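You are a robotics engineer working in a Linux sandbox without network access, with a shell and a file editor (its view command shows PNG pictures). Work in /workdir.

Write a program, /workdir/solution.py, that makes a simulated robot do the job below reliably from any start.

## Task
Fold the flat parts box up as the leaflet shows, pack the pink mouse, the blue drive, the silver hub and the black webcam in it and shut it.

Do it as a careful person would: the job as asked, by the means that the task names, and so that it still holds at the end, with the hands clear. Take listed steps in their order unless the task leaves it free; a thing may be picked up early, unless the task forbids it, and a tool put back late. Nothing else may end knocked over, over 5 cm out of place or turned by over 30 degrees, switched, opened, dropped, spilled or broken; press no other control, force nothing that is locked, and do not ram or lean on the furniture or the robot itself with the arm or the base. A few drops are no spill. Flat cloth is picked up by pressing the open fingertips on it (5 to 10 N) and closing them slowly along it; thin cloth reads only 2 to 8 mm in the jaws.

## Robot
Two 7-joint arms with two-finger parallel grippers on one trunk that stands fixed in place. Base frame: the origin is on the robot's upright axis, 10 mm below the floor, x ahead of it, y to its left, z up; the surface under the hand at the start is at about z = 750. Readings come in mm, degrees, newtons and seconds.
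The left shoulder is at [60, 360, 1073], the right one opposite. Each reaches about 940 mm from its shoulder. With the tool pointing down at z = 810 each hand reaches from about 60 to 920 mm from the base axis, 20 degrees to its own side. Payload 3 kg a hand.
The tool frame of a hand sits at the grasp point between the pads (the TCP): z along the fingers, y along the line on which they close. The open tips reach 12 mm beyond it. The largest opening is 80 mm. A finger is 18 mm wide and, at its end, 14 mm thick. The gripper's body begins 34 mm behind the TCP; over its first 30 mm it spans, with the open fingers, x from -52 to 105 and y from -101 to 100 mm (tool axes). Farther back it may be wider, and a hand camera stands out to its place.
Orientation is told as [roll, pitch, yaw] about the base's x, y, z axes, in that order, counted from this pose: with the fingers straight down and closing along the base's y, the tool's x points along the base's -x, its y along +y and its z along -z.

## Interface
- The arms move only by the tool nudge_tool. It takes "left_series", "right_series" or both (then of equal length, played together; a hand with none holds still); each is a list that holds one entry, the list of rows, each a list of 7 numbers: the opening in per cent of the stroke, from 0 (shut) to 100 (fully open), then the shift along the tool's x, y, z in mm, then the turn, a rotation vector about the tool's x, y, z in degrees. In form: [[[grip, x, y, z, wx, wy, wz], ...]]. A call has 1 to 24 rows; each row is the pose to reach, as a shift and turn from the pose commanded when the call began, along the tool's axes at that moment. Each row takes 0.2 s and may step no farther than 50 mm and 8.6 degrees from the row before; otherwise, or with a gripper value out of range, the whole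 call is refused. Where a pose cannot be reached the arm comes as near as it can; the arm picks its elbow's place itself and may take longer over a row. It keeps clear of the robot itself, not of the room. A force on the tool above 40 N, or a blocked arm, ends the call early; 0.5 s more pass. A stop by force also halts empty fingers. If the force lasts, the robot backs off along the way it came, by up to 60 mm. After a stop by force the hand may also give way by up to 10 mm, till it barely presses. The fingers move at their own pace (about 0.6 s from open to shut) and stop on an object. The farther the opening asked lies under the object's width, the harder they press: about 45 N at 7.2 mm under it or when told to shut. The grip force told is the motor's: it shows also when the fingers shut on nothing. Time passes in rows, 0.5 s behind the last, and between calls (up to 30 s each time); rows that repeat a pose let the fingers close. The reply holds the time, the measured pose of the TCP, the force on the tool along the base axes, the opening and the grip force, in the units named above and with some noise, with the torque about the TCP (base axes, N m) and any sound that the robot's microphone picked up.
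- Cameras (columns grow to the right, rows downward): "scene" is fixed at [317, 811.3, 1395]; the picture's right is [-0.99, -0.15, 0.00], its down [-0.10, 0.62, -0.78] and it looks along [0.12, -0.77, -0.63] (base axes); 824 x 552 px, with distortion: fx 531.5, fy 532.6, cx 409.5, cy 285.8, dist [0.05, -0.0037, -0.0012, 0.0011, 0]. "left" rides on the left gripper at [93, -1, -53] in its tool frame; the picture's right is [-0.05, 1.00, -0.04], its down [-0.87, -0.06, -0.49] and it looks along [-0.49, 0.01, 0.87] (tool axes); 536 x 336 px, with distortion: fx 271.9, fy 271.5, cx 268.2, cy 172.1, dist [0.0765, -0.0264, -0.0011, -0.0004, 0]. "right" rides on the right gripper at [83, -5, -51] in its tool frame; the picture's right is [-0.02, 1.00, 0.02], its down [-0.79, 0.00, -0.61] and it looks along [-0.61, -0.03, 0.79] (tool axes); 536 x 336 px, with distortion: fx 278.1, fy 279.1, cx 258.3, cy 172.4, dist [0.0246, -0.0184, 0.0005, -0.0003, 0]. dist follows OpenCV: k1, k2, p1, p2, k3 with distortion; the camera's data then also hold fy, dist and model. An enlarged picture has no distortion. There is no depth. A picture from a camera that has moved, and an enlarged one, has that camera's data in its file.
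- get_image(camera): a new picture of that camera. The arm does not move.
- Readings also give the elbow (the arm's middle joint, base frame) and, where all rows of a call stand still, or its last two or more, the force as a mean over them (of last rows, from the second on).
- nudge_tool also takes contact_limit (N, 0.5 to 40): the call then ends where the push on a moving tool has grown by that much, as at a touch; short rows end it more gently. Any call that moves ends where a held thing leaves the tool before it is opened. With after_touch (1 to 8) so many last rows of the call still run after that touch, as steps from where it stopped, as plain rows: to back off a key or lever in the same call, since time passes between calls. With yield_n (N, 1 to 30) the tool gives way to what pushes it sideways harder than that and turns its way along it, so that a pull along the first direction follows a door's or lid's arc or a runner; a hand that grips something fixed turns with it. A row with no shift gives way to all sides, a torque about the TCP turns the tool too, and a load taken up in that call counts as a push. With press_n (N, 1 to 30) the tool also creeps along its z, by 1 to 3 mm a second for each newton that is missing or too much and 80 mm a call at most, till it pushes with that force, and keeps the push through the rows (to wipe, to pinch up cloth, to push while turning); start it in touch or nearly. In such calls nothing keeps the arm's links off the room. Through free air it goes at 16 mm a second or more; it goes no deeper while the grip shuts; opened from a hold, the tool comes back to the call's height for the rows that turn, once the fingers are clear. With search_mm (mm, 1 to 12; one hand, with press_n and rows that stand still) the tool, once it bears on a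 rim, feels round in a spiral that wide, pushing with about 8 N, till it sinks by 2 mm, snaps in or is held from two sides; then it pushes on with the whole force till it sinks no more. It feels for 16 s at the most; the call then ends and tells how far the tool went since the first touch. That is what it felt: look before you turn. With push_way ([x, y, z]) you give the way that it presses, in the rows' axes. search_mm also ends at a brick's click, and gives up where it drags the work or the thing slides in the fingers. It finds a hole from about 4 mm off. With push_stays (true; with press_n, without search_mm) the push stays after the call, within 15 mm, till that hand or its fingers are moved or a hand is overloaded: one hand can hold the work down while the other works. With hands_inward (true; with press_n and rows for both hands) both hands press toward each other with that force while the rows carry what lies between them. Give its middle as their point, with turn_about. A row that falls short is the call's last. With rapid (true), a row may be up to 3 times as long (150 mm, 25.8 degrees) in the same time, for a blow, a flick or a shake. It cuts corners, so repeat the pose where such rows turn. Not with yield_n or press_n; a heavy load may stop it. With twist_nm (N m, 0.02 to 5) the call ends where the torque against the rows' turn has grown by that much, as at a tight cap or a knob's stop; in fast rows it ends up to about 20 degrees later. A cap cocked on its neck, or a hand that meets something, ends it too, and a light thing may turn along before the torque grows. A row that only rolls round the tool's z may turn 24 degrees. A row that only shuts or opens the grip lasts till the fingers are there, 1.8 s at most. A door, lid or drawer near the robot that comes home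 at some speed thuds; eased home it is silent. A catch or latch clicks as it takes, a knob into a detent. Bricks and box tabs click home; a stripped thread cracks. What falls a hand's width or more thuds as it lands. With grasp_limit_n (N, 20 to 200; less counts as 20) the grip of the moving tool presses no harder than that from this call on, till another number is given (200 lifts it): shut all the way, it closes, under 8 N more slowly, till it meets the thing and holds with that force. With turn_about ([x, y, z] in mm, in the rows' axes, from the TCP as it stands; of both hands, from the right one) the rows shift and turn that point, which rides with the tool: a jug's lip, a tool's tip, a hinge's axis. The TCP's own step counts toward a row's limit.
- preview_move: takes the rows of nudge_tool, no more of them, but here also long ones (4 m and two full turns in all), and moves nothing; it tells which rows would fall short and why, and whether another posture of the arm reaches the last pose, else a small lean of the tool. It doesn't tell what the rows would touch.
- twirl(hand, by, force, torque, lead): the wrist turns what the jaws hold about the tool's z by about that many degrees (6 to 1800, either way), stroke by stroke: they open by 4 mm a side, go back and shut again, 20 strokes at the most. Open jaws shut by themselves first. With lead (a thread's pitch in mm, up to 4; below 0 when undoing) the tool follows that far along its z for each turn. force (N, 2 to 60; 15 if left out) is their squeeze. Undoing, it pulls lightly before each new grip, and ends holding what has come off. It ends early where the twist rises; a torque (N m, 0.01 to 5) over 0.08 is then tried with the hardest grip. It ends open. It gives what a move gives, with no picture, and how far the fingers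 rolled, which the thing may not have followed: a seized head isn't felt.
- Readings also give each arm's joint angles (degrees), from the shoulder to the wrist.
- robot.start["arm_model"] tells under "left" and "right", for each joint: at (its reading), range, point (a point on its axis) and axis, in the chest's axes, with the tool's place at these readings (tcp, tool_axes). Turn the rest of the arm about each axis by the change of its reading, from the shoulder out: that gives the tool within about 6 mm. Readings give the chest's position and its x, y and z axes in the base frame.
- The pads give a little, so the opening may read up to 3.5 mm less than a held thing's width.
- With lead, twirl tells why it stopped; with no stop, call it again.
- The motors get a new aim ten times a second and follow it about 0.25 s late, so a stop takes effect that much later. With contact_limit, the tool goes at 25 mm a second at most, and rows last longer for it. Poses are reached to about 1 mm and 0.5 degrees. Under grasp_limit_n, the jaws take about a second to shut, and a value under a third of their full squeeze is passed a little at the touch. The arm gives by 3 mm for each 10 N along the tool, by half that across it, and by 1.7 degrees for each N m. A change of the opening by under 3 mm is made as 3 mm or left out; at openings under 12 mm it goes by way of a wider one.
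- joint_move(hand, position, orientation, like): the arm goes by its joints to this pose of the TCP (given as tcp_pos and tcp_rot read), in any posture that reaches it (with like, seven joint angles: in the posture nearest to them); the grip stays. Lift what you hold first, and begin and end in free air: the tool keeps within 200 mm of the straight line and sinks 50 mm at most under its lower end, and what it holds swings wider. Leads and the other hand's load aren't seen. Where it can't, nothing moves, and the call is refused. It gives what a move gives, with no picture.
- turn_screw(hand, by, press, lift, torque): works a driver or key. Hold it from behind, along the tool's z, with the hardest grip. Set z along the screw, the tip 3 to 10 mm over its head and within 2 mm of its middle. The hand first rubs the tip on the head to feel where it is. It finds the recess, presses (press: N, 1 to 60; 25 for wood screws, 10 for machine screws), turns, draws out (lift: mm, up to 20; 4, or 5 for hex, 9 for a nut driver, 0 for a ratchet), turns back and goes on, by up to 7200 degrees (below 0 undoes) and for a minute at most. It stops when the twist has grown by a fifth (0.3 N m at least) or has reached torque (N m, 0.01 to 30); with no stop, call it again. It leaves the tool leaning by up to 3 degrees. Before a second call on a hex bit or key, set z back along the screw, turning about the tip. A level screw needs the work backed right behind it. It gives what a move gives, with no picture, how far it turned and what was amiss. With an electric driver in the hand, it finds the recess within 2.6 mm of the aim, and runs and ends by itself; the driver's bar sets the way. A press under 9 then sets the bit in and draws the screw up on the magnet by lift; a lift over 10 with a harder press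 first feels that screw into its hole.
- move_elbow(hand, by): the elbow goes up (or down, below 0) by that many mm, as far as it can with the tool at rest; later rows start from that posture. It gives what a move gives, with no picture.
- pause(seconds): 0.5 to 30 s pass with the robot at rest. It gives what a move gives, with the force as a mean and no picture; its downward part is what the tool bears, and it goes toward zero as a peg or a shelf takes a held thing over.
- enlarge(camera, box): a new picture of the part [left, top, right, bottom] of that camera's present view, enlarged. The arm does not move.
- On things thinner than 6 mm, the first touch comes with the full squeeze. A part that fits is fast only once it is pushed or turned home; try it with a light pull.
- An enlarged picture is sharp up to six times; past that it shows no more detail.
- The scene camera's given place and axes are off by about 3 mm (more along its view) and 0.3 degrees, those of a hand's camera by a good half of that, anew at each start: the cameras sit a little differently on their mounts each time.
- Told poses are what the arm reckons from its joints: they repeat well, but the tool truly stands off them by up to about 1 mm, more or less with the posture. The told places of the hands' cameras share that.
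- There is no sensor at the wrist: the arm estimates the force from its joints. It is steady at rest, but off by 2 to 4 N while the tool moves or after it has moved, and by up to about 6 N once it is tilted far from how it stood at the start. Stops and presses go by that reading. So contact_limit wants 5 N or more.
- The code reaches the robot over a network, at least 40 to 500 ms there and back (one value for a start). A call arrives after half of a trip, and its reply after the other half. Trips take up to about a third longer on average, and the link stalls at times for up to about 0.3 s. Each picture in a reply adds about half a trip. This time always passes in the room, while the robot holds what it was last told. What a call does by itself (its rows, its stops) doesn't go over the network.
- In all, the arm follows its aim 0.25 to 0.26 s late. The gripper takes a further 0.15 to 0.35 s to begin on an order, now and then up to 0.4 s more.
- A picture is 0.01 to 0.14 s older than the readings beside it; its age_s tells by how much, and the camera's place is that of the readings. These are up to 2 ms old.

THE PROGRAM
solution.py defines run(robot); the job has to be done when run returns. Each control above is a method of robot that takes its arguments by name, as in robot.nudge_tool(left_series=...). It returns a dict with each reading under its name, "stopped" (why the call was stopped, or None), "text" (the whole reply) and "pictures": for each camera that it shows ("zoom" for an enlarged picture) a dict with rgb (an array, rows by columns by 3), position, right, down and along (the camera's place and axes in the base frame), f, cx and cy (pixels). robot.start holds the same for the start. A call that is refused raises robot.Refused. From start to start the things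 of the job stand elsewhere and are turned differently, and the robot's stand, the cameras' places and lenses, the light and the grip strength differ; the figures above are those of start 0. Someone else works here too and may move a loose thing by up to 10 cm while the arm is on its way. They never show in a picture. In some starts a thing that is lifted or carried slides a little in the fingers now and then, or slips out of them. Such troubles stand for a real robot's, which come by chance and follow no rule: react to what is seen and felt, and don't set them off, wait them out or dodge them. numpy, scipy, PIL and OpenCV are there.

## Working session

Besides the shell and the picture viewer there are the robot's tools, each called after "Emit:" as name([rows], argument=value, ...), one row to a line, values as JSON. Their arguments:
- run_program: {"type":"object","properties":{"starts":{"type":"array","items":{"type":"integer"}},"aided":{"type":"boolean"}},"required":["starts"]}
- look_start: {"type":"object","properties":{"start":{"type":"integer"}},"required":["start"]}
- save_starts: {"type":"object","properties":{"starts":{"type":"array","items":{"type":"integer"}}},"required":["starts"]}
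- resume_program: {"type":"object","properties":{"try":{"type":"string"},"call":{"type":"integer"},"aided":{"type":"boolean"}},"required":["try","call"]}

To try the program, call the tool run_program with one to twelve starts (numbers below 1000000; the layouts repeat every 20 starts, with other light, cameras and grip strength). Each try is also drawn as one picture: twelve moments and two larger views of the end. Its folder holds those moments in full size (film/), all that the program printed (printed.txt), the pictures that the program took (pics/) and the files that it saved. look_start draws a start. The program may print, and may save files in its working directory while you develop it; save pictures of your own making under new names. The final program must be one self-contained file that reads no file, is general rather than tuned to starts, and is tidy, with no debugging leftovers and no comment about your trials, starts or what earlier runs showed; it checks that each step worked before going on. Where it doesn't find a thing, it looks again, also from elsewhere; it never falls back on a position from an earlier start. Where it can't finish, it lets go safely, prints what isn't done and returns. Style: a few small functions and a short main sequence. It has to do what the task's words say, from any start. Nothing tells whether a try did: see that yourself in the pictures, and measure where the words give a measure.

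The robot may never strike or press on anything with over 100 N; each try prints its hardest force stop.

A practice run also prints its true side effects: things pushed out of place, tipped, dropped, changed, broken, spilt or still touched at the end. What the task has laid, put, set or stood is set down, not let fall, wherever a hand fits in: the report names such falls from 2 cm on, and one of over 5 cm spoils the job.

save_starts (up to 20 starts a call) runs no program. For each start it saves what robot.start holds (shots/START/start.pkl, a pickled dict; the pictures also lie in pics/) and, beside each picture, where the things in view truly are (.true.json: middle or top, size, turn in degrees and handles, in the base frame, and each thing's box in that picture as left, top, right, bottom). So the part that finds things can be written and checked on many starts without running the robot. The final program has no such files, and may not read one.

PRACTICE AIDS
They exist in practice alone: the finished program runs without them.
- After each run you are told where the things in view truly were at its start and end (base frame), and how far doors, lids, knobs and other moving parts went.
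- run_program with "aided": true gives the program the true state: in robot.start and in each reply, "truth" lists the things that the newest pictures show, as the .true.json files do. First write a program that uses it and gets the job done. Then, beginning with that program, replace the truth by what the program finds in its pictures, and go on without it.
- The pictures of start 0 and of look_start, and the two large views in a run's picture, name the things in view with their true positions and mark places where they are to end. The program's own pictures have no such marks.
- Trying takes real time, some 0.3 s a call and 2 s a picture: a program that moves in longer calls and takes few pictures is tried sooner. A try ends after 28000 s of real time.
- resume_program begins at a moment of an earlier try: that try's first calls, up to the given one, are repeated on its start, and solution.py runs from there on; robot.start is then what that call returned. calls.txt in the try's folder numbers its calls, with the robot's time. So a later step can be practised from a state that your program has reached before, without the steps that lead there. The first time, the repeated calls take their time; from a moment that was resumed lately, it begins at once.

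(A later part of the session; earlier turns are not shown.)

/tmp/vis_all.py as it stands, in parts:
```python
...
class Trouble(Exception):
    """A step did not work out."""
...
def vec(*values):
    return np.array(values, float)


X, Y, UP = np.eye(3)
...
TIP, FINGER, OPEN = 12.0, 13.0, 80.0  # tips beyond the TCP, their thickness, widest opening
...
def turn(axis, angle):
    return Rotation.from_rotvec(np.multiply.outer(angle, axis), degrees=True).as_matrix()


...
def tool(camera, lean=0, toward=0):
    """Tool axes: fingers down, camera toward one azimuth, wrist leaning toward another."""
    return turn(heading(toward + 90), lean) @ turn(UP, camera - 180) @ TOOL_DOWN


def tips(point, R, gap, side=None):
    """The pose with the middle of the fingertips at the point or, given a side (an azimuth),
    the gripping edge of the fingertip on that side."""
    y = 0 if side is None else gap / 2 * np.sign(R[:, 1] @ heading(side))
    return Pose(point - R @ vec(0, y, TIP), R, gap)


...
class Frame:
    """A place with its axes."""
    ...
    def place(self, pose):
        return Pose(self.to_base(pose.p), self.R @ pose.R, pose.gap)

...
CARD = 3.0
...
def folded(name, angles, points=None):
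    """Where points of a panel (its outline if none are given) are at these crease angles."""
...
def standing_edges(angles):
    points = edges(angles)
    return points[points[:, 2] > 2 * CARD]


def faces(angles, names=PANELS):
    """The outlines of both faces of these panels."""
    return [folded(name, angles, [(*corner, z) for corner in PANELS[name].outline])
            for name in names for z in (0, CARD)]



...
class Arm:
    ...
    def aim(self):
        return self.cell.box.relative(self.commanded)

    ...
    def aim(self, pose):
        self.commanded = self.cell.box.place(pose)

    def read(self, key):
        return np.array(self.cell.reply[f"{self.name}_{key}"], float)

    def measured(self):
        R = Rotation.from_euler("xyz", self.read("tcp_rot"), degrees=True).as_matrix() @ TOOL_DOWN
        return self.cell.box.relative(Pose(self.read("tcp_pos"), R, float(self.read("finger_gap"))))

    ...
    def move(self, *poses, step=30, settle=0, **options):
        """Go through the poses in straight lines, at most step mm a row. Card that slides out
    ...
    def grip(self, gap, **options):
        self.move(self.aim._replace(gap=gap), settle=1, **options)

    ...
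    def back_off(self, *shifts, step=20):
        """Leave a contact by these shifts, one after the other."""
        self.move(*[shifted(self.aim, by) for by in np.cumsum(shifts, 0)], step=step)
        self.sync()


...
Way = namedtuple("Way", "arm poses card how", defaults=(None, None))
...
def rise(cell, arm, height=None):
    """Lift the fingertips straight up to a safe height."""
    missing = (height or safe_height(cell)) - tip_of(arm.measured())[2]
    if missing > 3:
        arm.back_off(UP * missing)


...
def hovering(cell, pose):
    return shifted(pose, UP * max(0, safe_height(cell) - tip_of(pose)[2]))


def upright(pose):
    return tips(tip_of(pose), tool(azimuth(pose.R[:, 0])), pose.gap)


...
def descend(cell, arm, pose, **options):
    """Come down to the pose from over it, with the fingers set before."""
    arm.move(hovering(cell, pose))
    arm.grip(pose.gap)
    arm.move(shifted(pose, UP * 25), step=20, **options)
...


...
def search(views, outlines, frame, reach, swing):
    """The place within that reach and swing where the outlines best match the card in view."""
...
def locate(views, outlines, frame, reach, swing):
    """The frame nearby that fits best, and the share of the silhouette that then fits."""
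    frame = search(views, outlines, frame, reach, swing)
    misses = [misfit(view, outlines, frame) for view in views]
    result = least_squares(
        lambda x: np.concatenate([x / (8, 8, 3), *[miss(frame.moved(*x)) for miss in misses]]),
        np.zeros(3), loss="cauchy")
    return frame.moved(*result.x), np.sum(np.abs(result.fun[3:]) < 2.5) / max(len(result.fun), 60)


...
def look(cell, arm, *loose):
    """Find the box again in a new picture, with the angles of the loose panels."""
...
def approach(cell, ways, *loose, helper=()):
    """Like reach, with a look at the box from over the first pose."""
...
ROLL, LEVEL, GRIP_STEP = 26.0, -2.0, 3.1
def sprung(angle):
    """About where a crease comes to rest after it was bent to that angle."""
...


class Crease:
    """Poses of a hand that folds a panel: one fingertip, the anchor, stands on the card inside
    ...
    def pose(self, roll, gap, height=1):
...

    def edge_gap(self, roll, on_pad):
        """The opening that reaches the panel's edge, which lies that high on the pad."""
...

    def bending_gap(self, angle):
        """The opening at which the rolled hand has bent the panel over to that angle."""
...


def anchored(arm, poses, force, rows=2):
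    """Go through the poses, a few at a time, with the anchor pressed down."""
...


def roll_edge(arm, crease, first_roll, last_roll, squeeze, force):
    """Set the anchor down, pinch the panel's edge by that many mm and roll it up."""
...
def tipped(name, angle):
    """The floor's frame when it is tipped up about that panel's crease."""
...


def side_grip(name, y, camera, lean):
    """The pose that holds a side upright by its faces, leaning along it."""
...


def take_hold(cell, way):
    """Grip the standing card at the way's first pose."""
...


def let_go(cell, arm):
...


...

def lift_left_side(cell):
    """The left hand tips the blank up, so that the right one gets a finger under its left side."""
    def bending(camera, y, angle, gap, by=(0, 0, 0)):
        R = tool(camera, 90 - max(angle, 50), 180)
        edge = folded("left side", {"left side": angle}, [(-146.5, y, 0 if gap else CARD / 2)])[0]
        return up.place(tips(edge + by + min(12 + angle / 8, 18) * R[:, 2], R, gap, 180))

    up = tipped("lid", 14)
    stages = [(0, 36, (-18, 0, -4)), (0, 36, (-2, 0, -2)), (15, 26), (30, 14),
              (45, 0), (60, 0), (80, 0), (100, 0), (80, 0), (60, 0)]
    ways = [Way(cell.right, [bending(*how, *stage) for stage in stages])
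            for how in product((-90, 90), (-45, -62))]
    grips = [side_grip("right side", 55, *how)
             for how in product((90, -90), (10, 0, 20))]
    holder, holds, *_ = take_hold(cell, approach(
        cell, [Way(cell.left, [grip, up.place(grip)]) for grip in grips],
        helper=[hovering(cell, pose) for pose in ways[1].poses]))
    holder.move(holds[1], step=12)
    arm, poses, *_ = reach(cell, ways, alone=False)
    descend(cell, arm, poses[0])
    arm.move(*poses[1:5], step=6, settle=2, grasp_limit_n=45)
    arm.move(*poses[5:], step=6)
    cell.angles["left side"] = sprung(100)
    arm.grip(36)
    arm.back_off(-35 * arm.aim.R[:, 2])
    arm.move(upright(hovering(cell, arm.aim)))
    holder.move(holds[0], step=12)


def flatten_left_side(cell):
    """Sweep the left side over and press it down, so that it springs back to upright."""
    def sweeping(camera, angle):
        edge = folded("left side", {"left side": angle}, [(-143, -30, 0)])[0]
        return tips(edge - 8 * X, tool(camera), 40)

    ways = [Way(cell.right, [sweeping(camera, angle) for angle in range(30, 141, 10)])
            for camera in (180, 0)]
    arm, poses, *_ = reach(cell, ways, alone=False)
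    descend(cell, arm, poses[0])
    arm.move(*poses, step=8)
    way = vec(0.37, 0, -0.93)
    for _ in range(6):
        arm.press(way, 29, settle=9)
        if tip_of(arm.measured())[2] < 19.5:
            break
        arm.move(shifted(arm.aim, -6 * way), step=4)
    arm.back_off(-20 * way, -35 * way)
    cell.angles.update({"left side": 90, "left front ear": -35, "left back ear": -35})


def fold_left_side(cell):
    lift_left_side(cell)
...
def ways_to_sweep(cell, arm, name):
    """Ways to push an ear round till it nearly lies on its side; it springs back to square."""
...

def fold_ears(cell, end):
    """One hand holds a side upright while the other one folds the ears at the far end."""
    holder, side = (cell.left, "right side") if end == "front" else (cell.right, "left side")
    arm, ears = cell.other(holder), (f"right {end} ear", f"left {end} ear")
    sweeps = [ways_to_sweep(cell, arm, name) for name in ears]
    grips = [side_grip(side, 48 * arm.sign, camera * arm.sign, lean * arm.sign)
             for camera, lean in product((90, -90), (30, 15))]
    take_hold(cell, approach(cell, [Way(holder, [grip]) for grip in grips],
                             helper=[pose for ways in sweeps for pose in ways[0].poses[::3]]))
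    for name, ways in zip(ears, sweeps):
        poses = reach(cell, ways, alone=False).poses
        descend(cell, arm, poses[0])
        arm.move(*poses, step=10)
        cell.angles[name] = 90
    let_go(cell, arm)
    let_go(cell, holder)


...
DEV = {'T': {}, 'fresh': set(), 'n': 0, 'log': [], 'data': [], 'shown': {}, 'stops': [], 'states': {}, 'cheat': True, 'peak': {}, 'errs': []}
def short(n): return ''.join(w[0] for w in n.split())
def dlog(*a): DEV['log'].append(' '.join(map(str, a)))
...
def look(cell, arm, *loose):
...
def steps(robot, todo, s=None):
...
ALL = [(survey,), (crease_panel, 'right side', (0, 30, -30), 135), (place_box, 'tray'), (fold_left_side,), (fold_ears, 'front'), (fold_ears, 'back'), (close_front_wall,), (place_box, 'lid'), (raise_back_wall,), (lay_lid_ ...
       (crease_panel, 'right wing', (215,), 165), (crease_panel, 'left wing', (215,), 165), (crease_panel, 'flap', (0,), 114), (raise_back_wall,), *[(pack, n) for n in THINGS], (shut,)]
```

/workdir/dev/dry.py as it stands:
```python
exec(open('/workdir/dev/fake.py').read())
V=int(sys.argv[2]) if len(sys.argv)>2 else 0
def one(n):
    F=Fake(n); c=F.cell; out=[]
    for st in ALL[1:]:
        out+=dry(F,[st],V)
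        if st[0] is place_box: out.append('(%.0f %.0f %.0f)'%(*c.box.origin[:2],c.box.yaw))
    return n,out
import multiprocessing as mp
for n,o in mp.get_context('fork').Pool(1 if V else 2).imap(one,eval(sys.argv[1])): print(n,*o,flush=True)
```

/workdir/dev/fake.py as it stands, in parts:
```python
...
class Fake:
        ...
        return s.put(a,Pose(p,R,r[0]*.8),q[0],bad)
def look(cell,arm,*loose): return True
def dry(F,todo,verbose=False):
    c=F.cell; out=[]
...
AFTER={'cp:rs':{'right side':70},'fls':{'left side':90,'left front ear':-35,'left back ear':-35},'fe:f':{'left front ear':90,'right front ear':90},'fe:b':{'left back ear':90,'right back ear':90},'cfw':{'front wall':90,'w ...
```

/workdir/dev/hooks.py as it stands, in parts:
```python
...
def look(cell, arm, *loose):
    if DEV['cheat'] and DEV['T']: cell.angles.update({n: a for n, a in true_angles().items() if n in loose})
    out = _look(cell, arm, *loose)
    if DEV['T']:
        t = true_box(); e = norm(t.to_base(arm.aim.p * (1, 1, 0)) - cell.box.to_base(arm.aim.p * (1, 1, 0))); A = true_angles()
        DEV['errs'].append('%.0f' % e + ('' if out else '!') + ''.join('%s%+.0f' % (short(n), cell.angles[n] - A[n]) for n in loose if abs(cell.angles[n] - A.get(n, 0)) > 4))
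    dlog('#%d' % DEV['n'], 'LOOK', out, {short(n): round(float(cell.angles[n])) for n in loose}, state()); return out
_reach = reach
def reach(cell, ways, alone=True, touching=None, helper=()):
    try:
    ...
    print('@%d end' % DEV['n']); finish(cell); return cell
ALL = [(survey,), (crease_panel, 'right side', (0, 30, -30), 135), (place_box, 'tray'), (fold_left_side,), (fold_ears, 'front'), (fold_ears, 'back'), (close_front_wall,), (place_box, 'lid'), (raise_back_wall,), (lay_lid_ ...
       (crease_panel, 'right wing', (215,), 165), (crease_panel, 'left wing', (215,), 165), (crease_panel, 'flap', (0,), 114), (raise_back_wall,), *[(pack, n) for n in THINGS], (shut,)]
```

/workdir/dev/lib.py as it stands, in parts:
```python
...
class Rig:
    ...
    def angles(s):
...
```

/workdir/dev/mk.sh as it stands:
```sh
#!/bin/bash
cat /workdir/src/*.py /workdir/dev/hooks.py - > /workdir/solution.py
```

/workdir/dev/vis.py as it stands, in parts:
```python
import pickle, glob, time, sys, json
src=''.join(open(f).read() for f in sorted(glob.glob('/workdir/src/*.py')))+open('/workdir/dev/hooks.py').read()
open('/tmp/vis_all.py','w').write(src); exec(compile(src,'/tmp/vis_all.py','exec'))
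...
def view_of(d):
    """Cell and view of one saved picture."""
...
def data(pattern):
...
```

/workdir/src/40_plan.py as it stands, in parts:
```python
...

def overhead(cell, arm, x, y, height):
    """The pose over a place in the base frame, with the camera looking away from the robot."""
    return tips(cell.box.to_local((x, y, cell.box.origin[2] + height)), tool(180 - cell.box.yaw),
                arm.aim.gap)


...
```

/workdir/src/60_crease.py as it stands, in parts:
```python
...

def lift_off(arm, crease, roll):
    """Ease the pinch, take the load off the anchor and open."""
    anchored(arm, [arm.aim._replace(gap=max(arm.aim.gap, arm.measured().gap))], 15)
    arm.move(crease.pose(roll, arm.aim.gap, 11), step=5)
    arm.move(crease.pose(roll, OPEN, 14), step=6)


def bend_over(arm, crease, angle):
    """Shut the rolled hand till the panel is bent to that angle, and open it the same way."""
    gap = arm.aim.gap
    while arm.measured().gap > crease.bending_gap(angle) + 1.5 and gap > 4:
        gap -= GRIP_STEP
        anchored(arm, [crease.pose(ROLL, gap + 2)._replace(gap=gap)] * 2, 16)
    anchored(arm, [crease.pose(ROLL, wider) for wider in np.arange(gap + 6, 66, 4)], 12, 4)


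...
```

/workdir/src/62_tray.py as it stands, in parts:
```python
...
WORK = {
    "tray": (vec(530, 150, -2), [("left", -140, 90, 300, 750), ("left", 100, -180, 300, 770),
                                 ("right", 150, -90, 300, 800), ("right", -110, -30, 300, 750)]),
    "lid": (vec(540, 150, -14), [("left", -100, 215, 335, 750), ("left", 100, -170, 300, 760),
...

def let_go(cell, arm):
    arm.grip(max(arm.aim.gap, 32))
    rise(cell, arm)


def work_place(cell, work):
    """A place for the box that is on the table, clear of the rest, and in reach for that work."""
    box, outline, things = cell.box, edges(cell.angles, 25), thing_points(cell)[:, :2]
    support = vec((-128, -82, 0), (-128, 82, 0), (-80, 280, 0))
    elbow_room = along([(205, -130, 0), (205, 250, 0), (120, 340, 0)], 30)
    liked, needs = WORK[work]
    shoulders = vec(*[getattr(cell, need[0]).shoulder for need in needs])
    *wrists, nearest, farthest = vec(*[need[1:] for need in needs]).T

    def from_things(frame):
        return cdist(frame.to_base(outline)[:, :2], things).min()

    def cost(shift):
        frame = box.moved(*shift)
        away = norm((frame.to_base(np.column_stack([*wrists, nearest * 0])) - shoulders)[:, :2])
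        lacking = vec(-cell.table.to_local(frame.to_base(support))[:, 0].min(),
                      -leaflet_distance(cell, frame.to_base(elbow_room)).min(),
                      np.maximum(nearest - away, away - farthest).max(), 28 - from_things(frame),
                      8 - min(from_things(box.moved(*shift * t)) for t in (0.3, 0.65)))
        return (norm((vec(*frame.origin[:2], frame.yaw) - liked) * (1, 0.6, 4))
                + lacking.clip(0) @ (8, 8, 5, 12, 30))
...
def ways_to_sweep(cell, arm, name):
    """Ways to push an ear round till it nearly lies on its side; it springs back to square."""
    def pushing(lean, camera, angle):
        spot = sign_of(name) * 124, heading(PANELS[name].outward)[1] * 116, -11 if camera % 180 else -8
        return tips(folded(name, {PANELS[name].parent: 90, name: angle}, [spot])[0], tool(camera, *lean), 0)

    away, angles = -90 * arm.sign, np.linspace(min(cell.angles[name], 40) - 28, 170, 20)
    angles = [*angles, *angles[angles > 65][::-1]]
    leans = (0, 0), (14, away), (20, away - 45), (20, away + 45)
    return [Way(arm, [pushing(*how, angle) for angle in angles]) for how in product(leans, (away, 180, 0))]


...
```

View /workdir/pics/m.png

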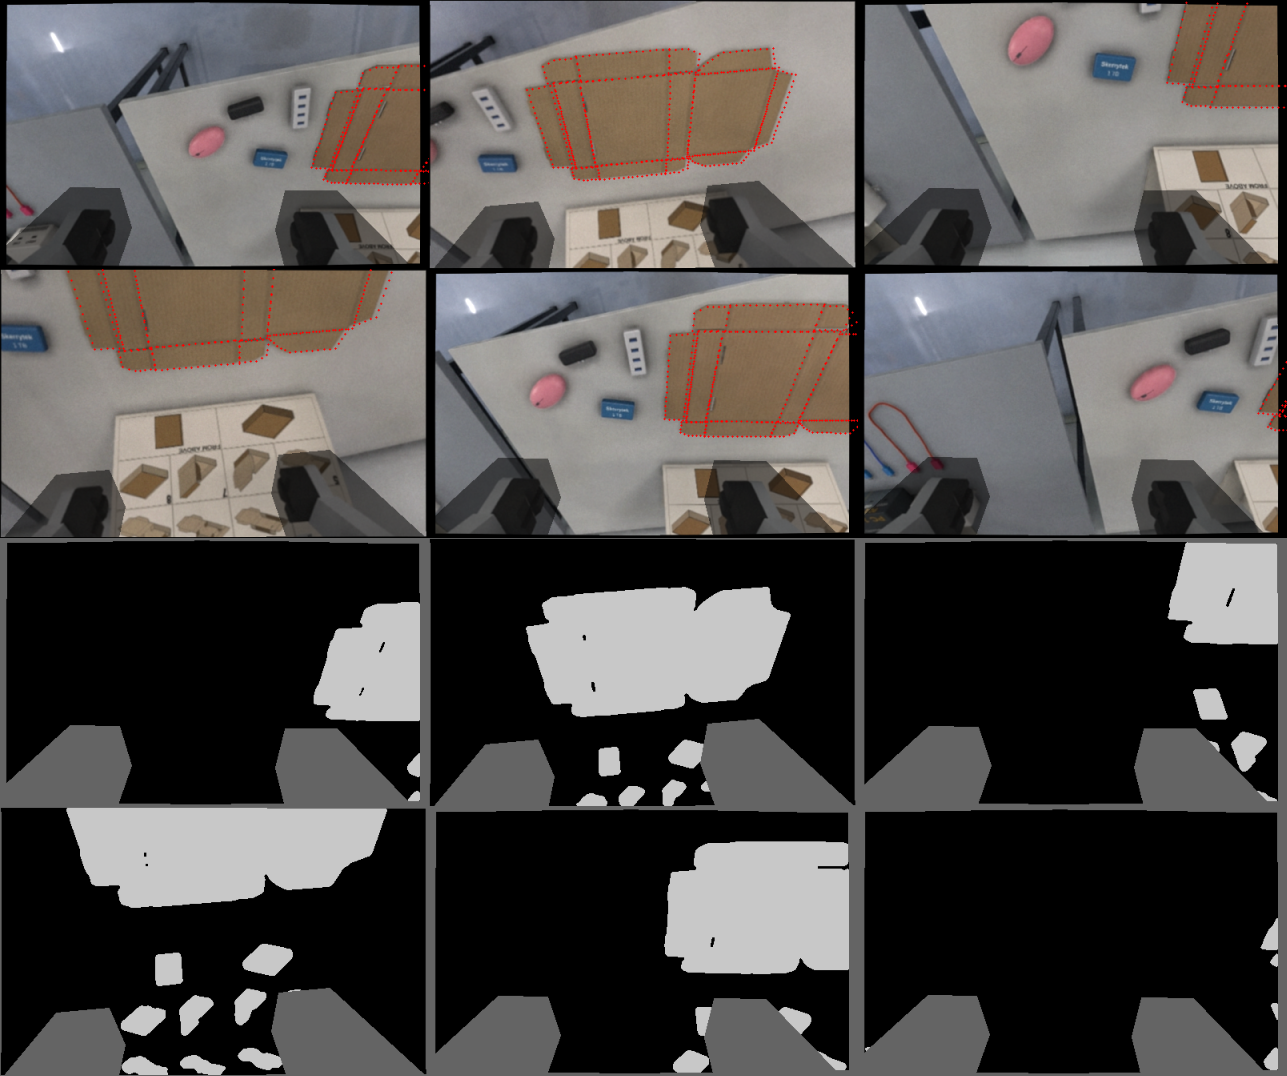

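```bash
cd /workdir && export OMP_NUM_THREADS=1 && cat > dev/ed.py <<'E'
import glob,sys
def rep(a,b,n=1):
    hits=[f for f in glob.glob('/workdir/src/*.py')+['/workdir/dev/hooks.py','/workdir/dev/fake.py'] if a in open(f).read()]
    assert len(hits)==1 and (n is None or open(hits[0]).read().count(a)==n),(hits,a)
    s=open(hits[0]).read(); open(hits[0],'w').write(s.replace(a,b))
def redef(name,text):
    """Replace a top-level def/class."""
    import re
    for f in glob.glob('/workdir/src/*.py'):
        s=open(f).read(); m=re.search(r'^(def|class) %s\b.*?(?=\n\n\n|\n*\Z)'%name,s,re.S|re.M)
        if m:
            s=s[:m.start()]+text.strip('\n')+s[m.end():] if text.strip() else s[:m.start()]+s[m.end():].lstrip('\n')
            open(f,'w').write(s); return
    raise KeyError(name)
E
cat > /tmp/e.py <<'E'
exec(open('/workdir/dev/ed.py').read())
rep("np.sum(np.abs(result.fun[3:]) < 2.5) / max(len(result.fun), 60)","np.sum(np.abs(result.fun[3:]) < 2 + reach / 60) / max(len(result.fun), 60)")
redef('lift_left_side','''
def lift_left_side(cell):
    """The left hand tips the blank up, so that the right one gets a finger under its left side."""
    def bending(slant, camera, angle, gap, by=(0, 0, 0)):
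        R = turn(-Y, 90 - max(angle, 50)) @ tool(camera, slant, -90)
        edge = folded("left side", {"left side": angle}, [(-146.5, -58, 0 if gap else CARD / 2)])[0]
        return up.place(tips(edge + by + min(12 + angle / 8, 18) * R[:, 2], R, gap, 180))

    up = tipped("lid", 15)
    stages = [(0, 36, (-18, 0, -4)), (0, 36, (-2, 0, -2)), (15, 26), (30, 14),
              (45, 0), (60, 0), (80, 0), (100, 0), (80, 0), (60, 0)]
    ways = [Way(cell.right, [bending(*how, *stage) for stage in stages])
            for how in product((15, 27, 0), (-90, 90))]
    grips = [side_grip("right side", 55, *how) for how in product((90, -90), (10, 0, 20))]
    holder, holds, *_ = take_hold(cell, approach(
        cell, [Way(cell.left, [grip, up.place(grip)]) for grip in grips],
        helper=[hovering(cell, pose) for pose in ways[0].poses]))
    holder.move(holds[1], step=12)
    arm, poses, *_ = reach(cell, ways, alone=False)
    descend(cell, arm, poses[0])
    arm.move(*poses[1:5], step=6, settle=2, grasp_limit_n=45)
    arm.move(*poses[5:], step=6)
    cell.angles["left side"] = sprung(100)
    arm.grip(36)
    arm.back_off(-35 * arm.aim.R[:, 2])
    arm.move(upright(hovering(cell, arm.aim)))
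    holder.move(holds[0], step=12)
    let_go(cell, holder)


def hold_side(cell, holder, helper, *loose):
    """Hold the side upright that leaves the other hand room for those poses."""
    side = "right side" if holder is cell.left else "left side"
    grips = [side_grip(side, *vec(48, camera, lean) * -holder.sign)
             for camera, lean in product((90, -90), (30, 15))]
    take_hold(cell, approach(cell, [Way(holder, [grip]) for grip in grips], *loose, helper=helper))
''')
rep('''            for camera in (180, 0)]
    arm, poses, *_ = reach(cell, ways, alone=False)
    descend(cell, arm, poses[0])
    arm.move(*poses, step=8)''','''            for camera in (180, 0)]
    hold_side(cell, cell.left, ways[0].poses[::3], "left side")
    arm, poses, *_ = reach(cell, ways, alone=False)
    descend(cell, arm, poses[0])
    arm.move(*poses, step=8)''')
rep('''"left back ear": -35})
''','''"left back ear": -35})
    let_go(cell, cell.right)
    let_go(cell, cell.left)
''')
rep("[(-143, -30, 0)])[0]\n        return tips(edge - 8 * X, tool(camera), 40)","[(-143, -45, 0)])[0]\n        return tips(edge - 8 * X, tool(camera), 24)")
redef('fold_left_side','')
redef('fold_ears','''
def fold_ears(cell, end):
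    """One hand holds a side upright while the other one folds the ears at the far end."""
    holder, arm = cell.arms if end == "front" else cell.arms[::-1]
    ears = f"right {end} ear", f"left {end} ear"
    sweeps = [ways_to_sweep(cell, arm, name) for name in ears]
    hold_side(cell, holder, [pose for ways in sweeps for pose in ways[0].poses[::3]])
    for name, ways in zip(ears, sweeps):
        poses = reach(cell, ways, alone=False).poses
        descend(cell, arm, poses[0])
        arm.move(*poses, step=10)
        cell.angles[name] = 90
    let_go(cell, arm)
    let_go(cell, holder)
''')
rep("(fold_left_side,),","(lift_left_side,), (flatten_left_side,),")
rep("'fls':{","'lls':{'left side':52},'fls':{")
E
python3 /tmp/e.py && cat > /tmp/a.py <<'E'
exec(open('/workdir/dev/vis.py').read())
vs=[view_of(d) for n,d in data('095_start13')]
c=vs[0][0]
for z in (745,734.5,725):
    f,s=locate([v for _,v in vs[:2]],faces({}),Frame((540,150,z)),260,90); print(z,f.origin,f.yaw,s)
E
python3 /tmp/a.py; python3 dev/dry.py "[0,4,9,18,12,19]"
```

```text
745 [510.7 204.4 745. ] 0.053883140031413354 0.6709401709401709
734.5 [524.2 206.3 734.5] -0.3157752130185014 0.9894957983193278
725 [528.5 206.  725. ] -0.2003686299187627 0.9770833333333333
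0 (477 223 -13) (484 210 -17)
4 (648 228 -22) lls/lift_le-43 (628 148 -14)
9 (434 341 -19) lls/lift_le!room (434 281 -7)
18 (456 322 -17) lls/lift_le!room (456 255 -5)
12 (371 386 -21) lls/lift_le!room fls/flatten!room fe:f/fold_ea!room fe:b/hold_si!room (391 359 -9)
19 (516 246 -3) (509 179 -3)
```

```bash
cd /workdir && export OMP_NUM_THREADS=1 && cat > /tmp/d.py <<'E'
exec(open('/workdir/dev/fake.py').read())
for n in eval(sys.argv[1]):
    F=Fake(n); c=F.cell
    print(n,dry(F,ALL[1:int(sys.argv[2])],6), c.box.origin,c.box.yaw); print([l for l in DEV['log'] if 'way' in l]); print({k:(f.origin[:2]) for k,f in c.things.items()}, c.leaflet.origin,c.leaflet.yaw,c.table.origin,c.table.yaw)
E
python3 /tmp/d.py "[9,4,12]" 4
```

```text
lls/lift_le!room
  why r j2@2:37 rm@2:-60 ot@2:-60 cd@9:99 | j2@2:32 rm@2:-60 ot@2:-60 cd@9:99 | j4@2:36 rm@2:-60 ot@2:-60 cd@9:99 dq13 th99
  why r j7@9:23 rm@2:-60 ot@2:-60 cd@9:99 | j7@9:16 rm@2:-60 ot@2:-60 cd@9:99 | j7@9:30 rm@2:-60 ot@2:-60 cd@9:99 dq13 th99
  why r j2@2:40 rm@0:-77 ot@2:-60 cd@9:99 | j2@2:36 rm@0:-77 ot@2:-60 cd@9:99 | j2@2:45 rm@0:-77 ot@2:-60 cd@9:99 dq16 th99
  why r j7@9:22 rm@0:-77 ot@2:-60 cd@9:99 | j7@9:13 rm@0:-77 ot@2:-60 cd@9:99 | j7@9:30 rm@0:-77 ot@2:-60 cd@9:99 dq16 th99
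  why r j4@2:0 rm@2:-96 ot@2:-96 cd@9:99 | j4@2:1 rm@0:-102 ot@0:-102 cd@9:99 | j4@2:-1 rm@2:-95 ot@2:-95 cd@9:99 dq10 th99
  why r j4@2:1 rm@2:-96 ot@2:-96 cd@9:99 | j4@2:1 rm@0:-102 ot@0:-102 cd@9:99 | j4@2:-1 rm@2:-95 ot@2:-95 cd@9:99 dq10 th99
9 ['lls/lift_le!room'] [434.2 341.4 731.5] -19.030000000000005
['   way 2 of 6']
{'pink mouse': array([483., -56.]), 'blue drive': array([ 576., -207.]), 'silver hub': array([ 363., -105.]), 'black webcam': array([345.,  20.])} [675.  148.9 731.5] 8.0 [285.  261.4 731.5] 3.0000000000000004
4 ['lls/lift_le-43'] [647.8 227.7 738.5] -22.079999999999988
['   way 0 of 6', '   way 2 of 6']
{'pink mouse': array([ 567., -206.]), 'blue drive': array([ 813., -132.]), 'silver hub': array([ 558., -101.]), 'black webcam': array([678., -19.])} [901.  250.5 738.5] -23.000000000000007 [500.  200.7 738.5] -10.999999999999996
lls/lift_le!room
  why r j4@2:10 rm@2:-114 ot@2:-114 cd@9:99 | j4@2:10 rm@2:-115 ot@2:-115 cd@9:99 | j4@2:9 rm@2:-110 ot@2:-110 cd@9:99 dq12 th99
  why r j4@2:10 rm@2:-114 ot@2:-114 cd@9:99 | j4@2:10 rm@2:-115 ot@2:-115 cd@9:99 | j4@2:8 rm@2:-110 ot@2:-110 cd@9:99 dq12 th99
  why r j4@2:34 rm@2:-100 ot@2:-100 cd@9:99 | j2@2:30 rm@2:-100 ot@2:-100 cd@9:99 | j4@2:33 rm@2:-100 ot@2:-100 cd@9:99 dq13 th99
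  why r j7@9:32 rm@2:-100 ot@2:-100 cd@9:99 | j7@9:24 rm@2:-100 ot@2:-100 cd@9:99 | j4@2:33 rm@2:-100 ot@2:-100 cd@9:99 dq13 th99
  why r j4@0:-90 rm@3:-111 ot@3:-111 cd@9:99 | j4@0:-90 rm@3:-114 ot@3:-114 cd@9:99 | j4@0:-90 rm@3:-114 ot@3:-114 cd@9:99 dq10 th99
  why r j4@0:-90 rm@3:-111 ot@3:-111 cd@9:99 | j4@0:-90 rm@3:-114 ot@3:-114 cd@9:99 | j4@0:-90 rm@3:-114 ot@3:-114 cd@9:99 dq10 th99
12 ['lls/lift_le!room'] [370.7 385.9 738.5] -21.23
['   way 0 of 6']
{'pink mouse': array([ 449., -101.]), 'blue drive': array([458.,  -7.]), 'silver hub': array([618., -48.]), 'black webcam': array([589., 109.])} [661.8 273.6 738.5] 13.619792334547954 [240.  218.1 738.3] 9.999999999999996
```

View /workdir/pics/maps.png

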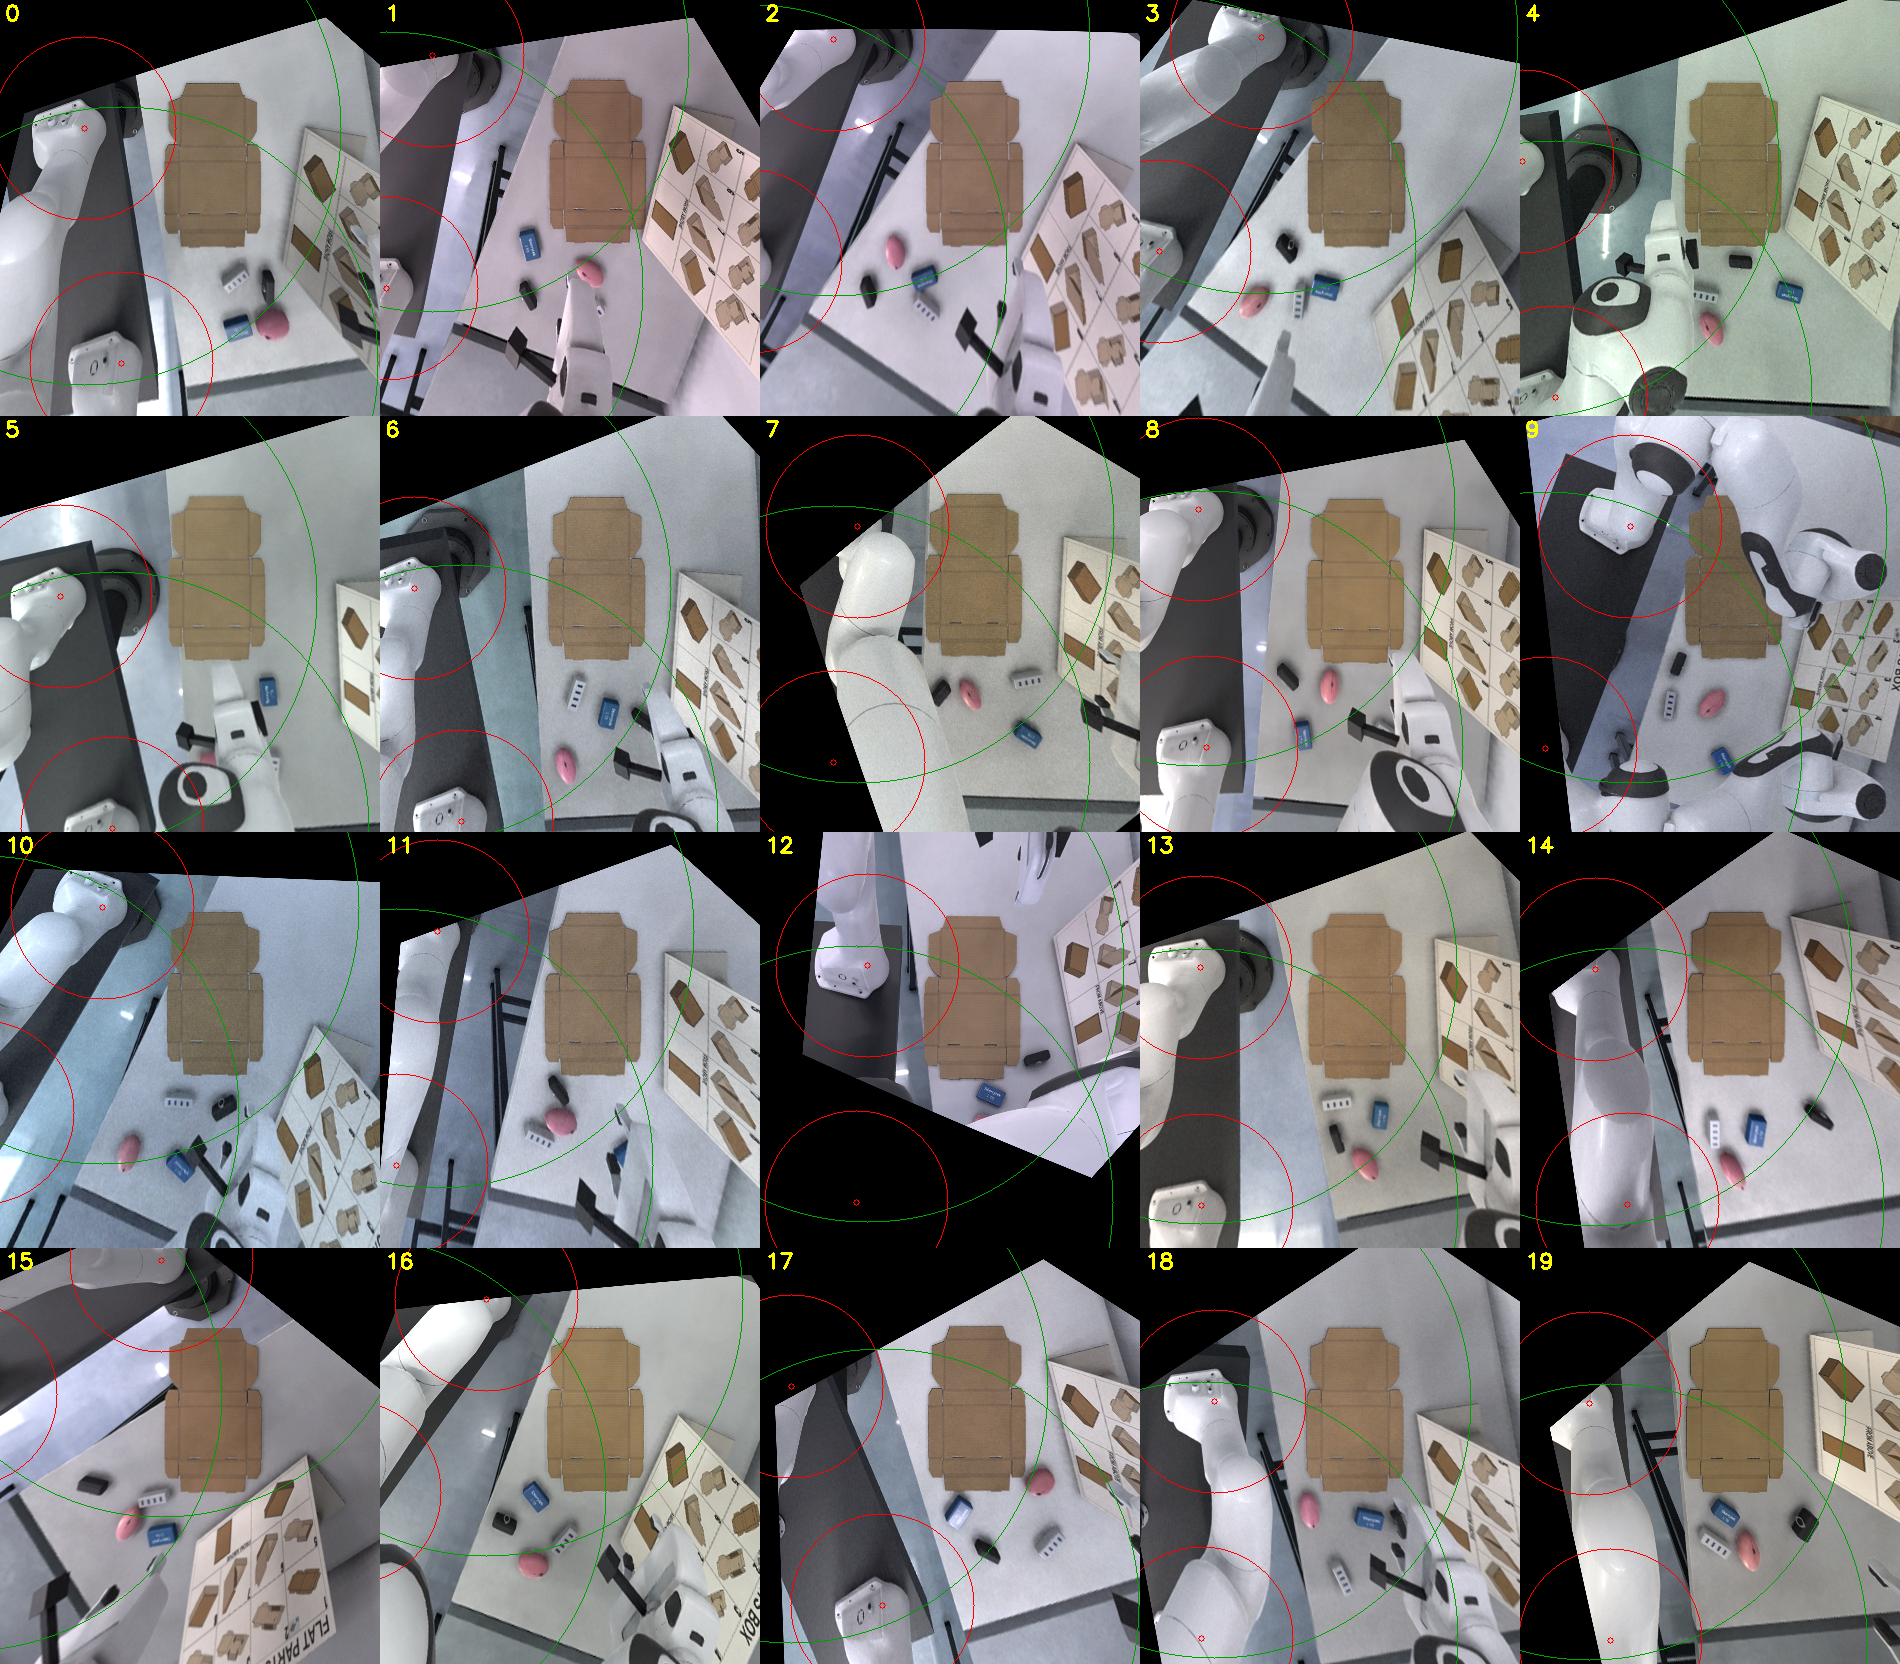

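```bash
cd /workdir && export OMP_NUM_THREADS=1 && cat > /tmp/e.py <<'E'
exec(open('/workdir/dev/ed.py').read())
rep("leans = (0, 0), (14, away), (20, away - 45), (20, away + 45)","leans = (0, 0), (14, away), (20, away - 45), (20, away + 45), (25, 0)")
E
python3 /tmp/e.py; cat > dev/grid.py <<'E'
exec(open('/workdir/dev/fake.py').read())
def one(p):
    F=Fake(5); c=F.cell; c.leaflet=Frame((1e4,0,0)); c.things={}; c.box=Frame((p[0],p[1],c.box.origin[2]),p[2]); 
    for st in ALL[1:a]: c.angles.update(AFTER.get(short(st[0].__name__.replace('_',' '))+''.join(':'+short(x) for x in st[1:2]),{}))
    return p,dry(F,[s for s in ALL[a:b] if s[0] not in (place_box,pack)])
a,b=eval(sys.argv[1])
import multiprocessing as mp
for p,o in mp.get_context('fork').Pool(2).imap(one,list(eval(sys.argv[2]))): print(p,*[x[:4]+x[x.index('/')+1:][-5:] for x in o],flush=True)
E
python3 dev/grid.py 3,8 "[*product((390,430,470),(220,280),(-10,0,10)),*product((640,690),(150,220),(-22,-10,2))]"
```

```text
(390, 220, -10) lls/le-12
(390, 220, 0)
(390, 220, 10) fe:b!room
(390, 280, -10) lls/!room
(390, 280, 0) fe:b!room
(390, 280, 10) fe:b!room
(430, 220, -10)
(430, 220, 0)
(430, 220, 10)
(430, 280, -10) lls/le-11
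(430, 280, 0) lls/le-11
(430, 280, 10)
(470, 220, -10)
(470, 220, 0)
(470, 220, 10)
(470, 280, -10)
(470, 280, 0)
(470, 280, 10)
(640, 150, -22) lls/le-23
(640, 150, -10)
(640, 150, 2)
(640, 220, -22) lls/le-41
(640, 220, -10)
(640, 220, 2)
(690, 150, -22)
(690, 150, -10)
(690, 150, 2) fe:f!room cfw/!room
(690, 220, -22) lls/le-20 cfw/!room
(690, 220, -10) fe:f!room cfw/!room
(690, 220, 2) fe:f!room cfw/!room
```

```bash
cd /workdir && export OMP_NUM_THREADS=1 && cat > /tmp/e.py <<'E'
exec(open('/workdir/dev/ed.py').read())
rep('''[("left", -140, 90, 300, 750), ("left", 100, -180, 300, 770),
                                 ("right", 150, -90, 300, 800), ("right", -110, -30, 300, 750)]),''',
'''[("left", -140, 90, 230, 750), ("left", -330, -80, 200, 750),
                                 ("left", 100, -180, 300, 780), ("right", 150, -90, 300, 845)]),''')
redef('lift_off','''
def lift_off(arm, crease, roll, gap):
    """Open to that gap with the anchor down, so that the panel springs back, and lift the hand."""
    gaps = np.arange(gap, arm.measured().gap, -4)[::-1]
    anchored(arm, [crease.pose(roll, wider) for wider in gaps], 12, 4)
    arm.back_off(16 * UP, step=6)
    arm.move(crease.pose(roll, OPEN, 18), step=6)
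''')
redef('bend_over','''
def bend_over(arm, crease, angle):
    """Shut the rolled hand till the panel is bent to that angle."""
    gap = arm.aim.gap
    while arm.measured().gap > crease.bending_gap(angle) + 1.5 and gap > 4:
        gap -= GRIP_STEP
        anchored(arm, [crease.pose(ROLL, gap + 2)._replace(gap=gap)] * 2, 16)
''')
redef('crease_panel','''
def pinch_panel(cell, name, stations, angle):
    """Raise a flat panel by one pinch, and bend it over to that angle once it is high enough."""
    def ways():
        for station, flip in product(stations, (90, -90)):
            crease = Crease(name, station, flip, 0)
            poses = [crease.pose(LEVEL, crease.wide), crease.pose(ROLL, 40)]
            yield Way(cell.left, poses, [standing_edges({**cell.angles, name: 0})], (station, flip))

    arm, _, _, how = approach(cell, list(ways()), name)
    rest = cell.angles[name]
    if rest > sprung(angle) - 14:
        return True
    crease = Crease(name, *how, rest)
    first_roll = LEVEL if rest < 8 else max((crease.edge_height - 18) / 1.55, 0.5)
    last_roll, squeeze = (20, 6) if rest < 8 else (ROLL, 3)
    descend(cell, arm, crease.pose(first_roll, crease.wide, 9))
    roll_edge(arm, crease, first_roll, last_roll, squeeze, 27)
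    if rest > 28:
        bend_over(arm, crease, angle)
    lift_off(arm, crease, last_roll, crease.edge_gap(last_roll, 0) + 6)
    cell.angles[name] = sprung(40 if rest < 8 else angle if rest > 28 else 70)
    return False


def crease_panel(cell, name, stations, angle):
    if not any(attempt(cell, pinch_panel, name, stations, angle) for _ in range(9)):
        raise Trouble(f"the {name} does not stay up")
''')
redef('let_go','')
rep('''def overhead(''','''def let_go(cell, arm):
    arm.grip(max(arm.aim.gap, 32))
    rise(cell, arm)


def withdraw(cell):
    """Open and lift both hands, whatever they were doing."""
    for arm in cell.arms[::-1]:
        with suppress(Trouble):
            let_go(cell, arm)


def attempt(cell, step, *arguments, tries=4):
    """Do the step; where it goes wrong, take the hands off and begin it again."""
    for remaining in reversed(range(tries)):
        try:
            return step(cell, *arguments)
        except Trouble as trouble:
            print(f"{step.__name__}: {trouble}")
            withdraw(cell)
            if not remaining:
                raise


def overhead(''')
rep('''_reach = reach
''','''_print = print
def print(*a):
    if sys._getframe(1).f_code.co_name == 'attempt': dlog('RETRY', *a); DEV['stops'].append('R' if 'stopped' in a[0] else 'R(%s)' % a[0].split(': ', 1)[1][-32:])
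    else: _print(*a)
_reach = reach
''')
rep("""        DEV['errs'].append('%.0f' % e + ('' if out else '!') + ''.join('%s%+.0f' % (short(n), cell.angles[n] - A[n]) for n in loose if abs(cell.angles[n] - A.get(n, 0)) > 4))""",
"""        DEV['errs'].append('%.0f' % e + ('' if out else '!') + ''.join('%s%+.0f' % (short(n), cell.angles[n] - A[n]) for n in loose if abs(cell.angles[n] - A.get(n, 0)) > 4) + (':%.0f' % A.get(loose[0], -1) if 'crease' in DEV['step'] else ''))""")
rep("def look(cell,arm,*loose): return True","def look(cell,arm,*loose): return True\ndef attempt(cell,step,*a,tries=1): return step(cell,*a)")
E
python3 /tmp/e.py; dev/mk.sh <<'E'
def run(robot): steps(robot, ALL)
E
(python3 dev/dry.py "range(20)" > /tmp/dry.txt 2>&1 &) ; python3 -c "import solution"
```

```text
(no output)
```

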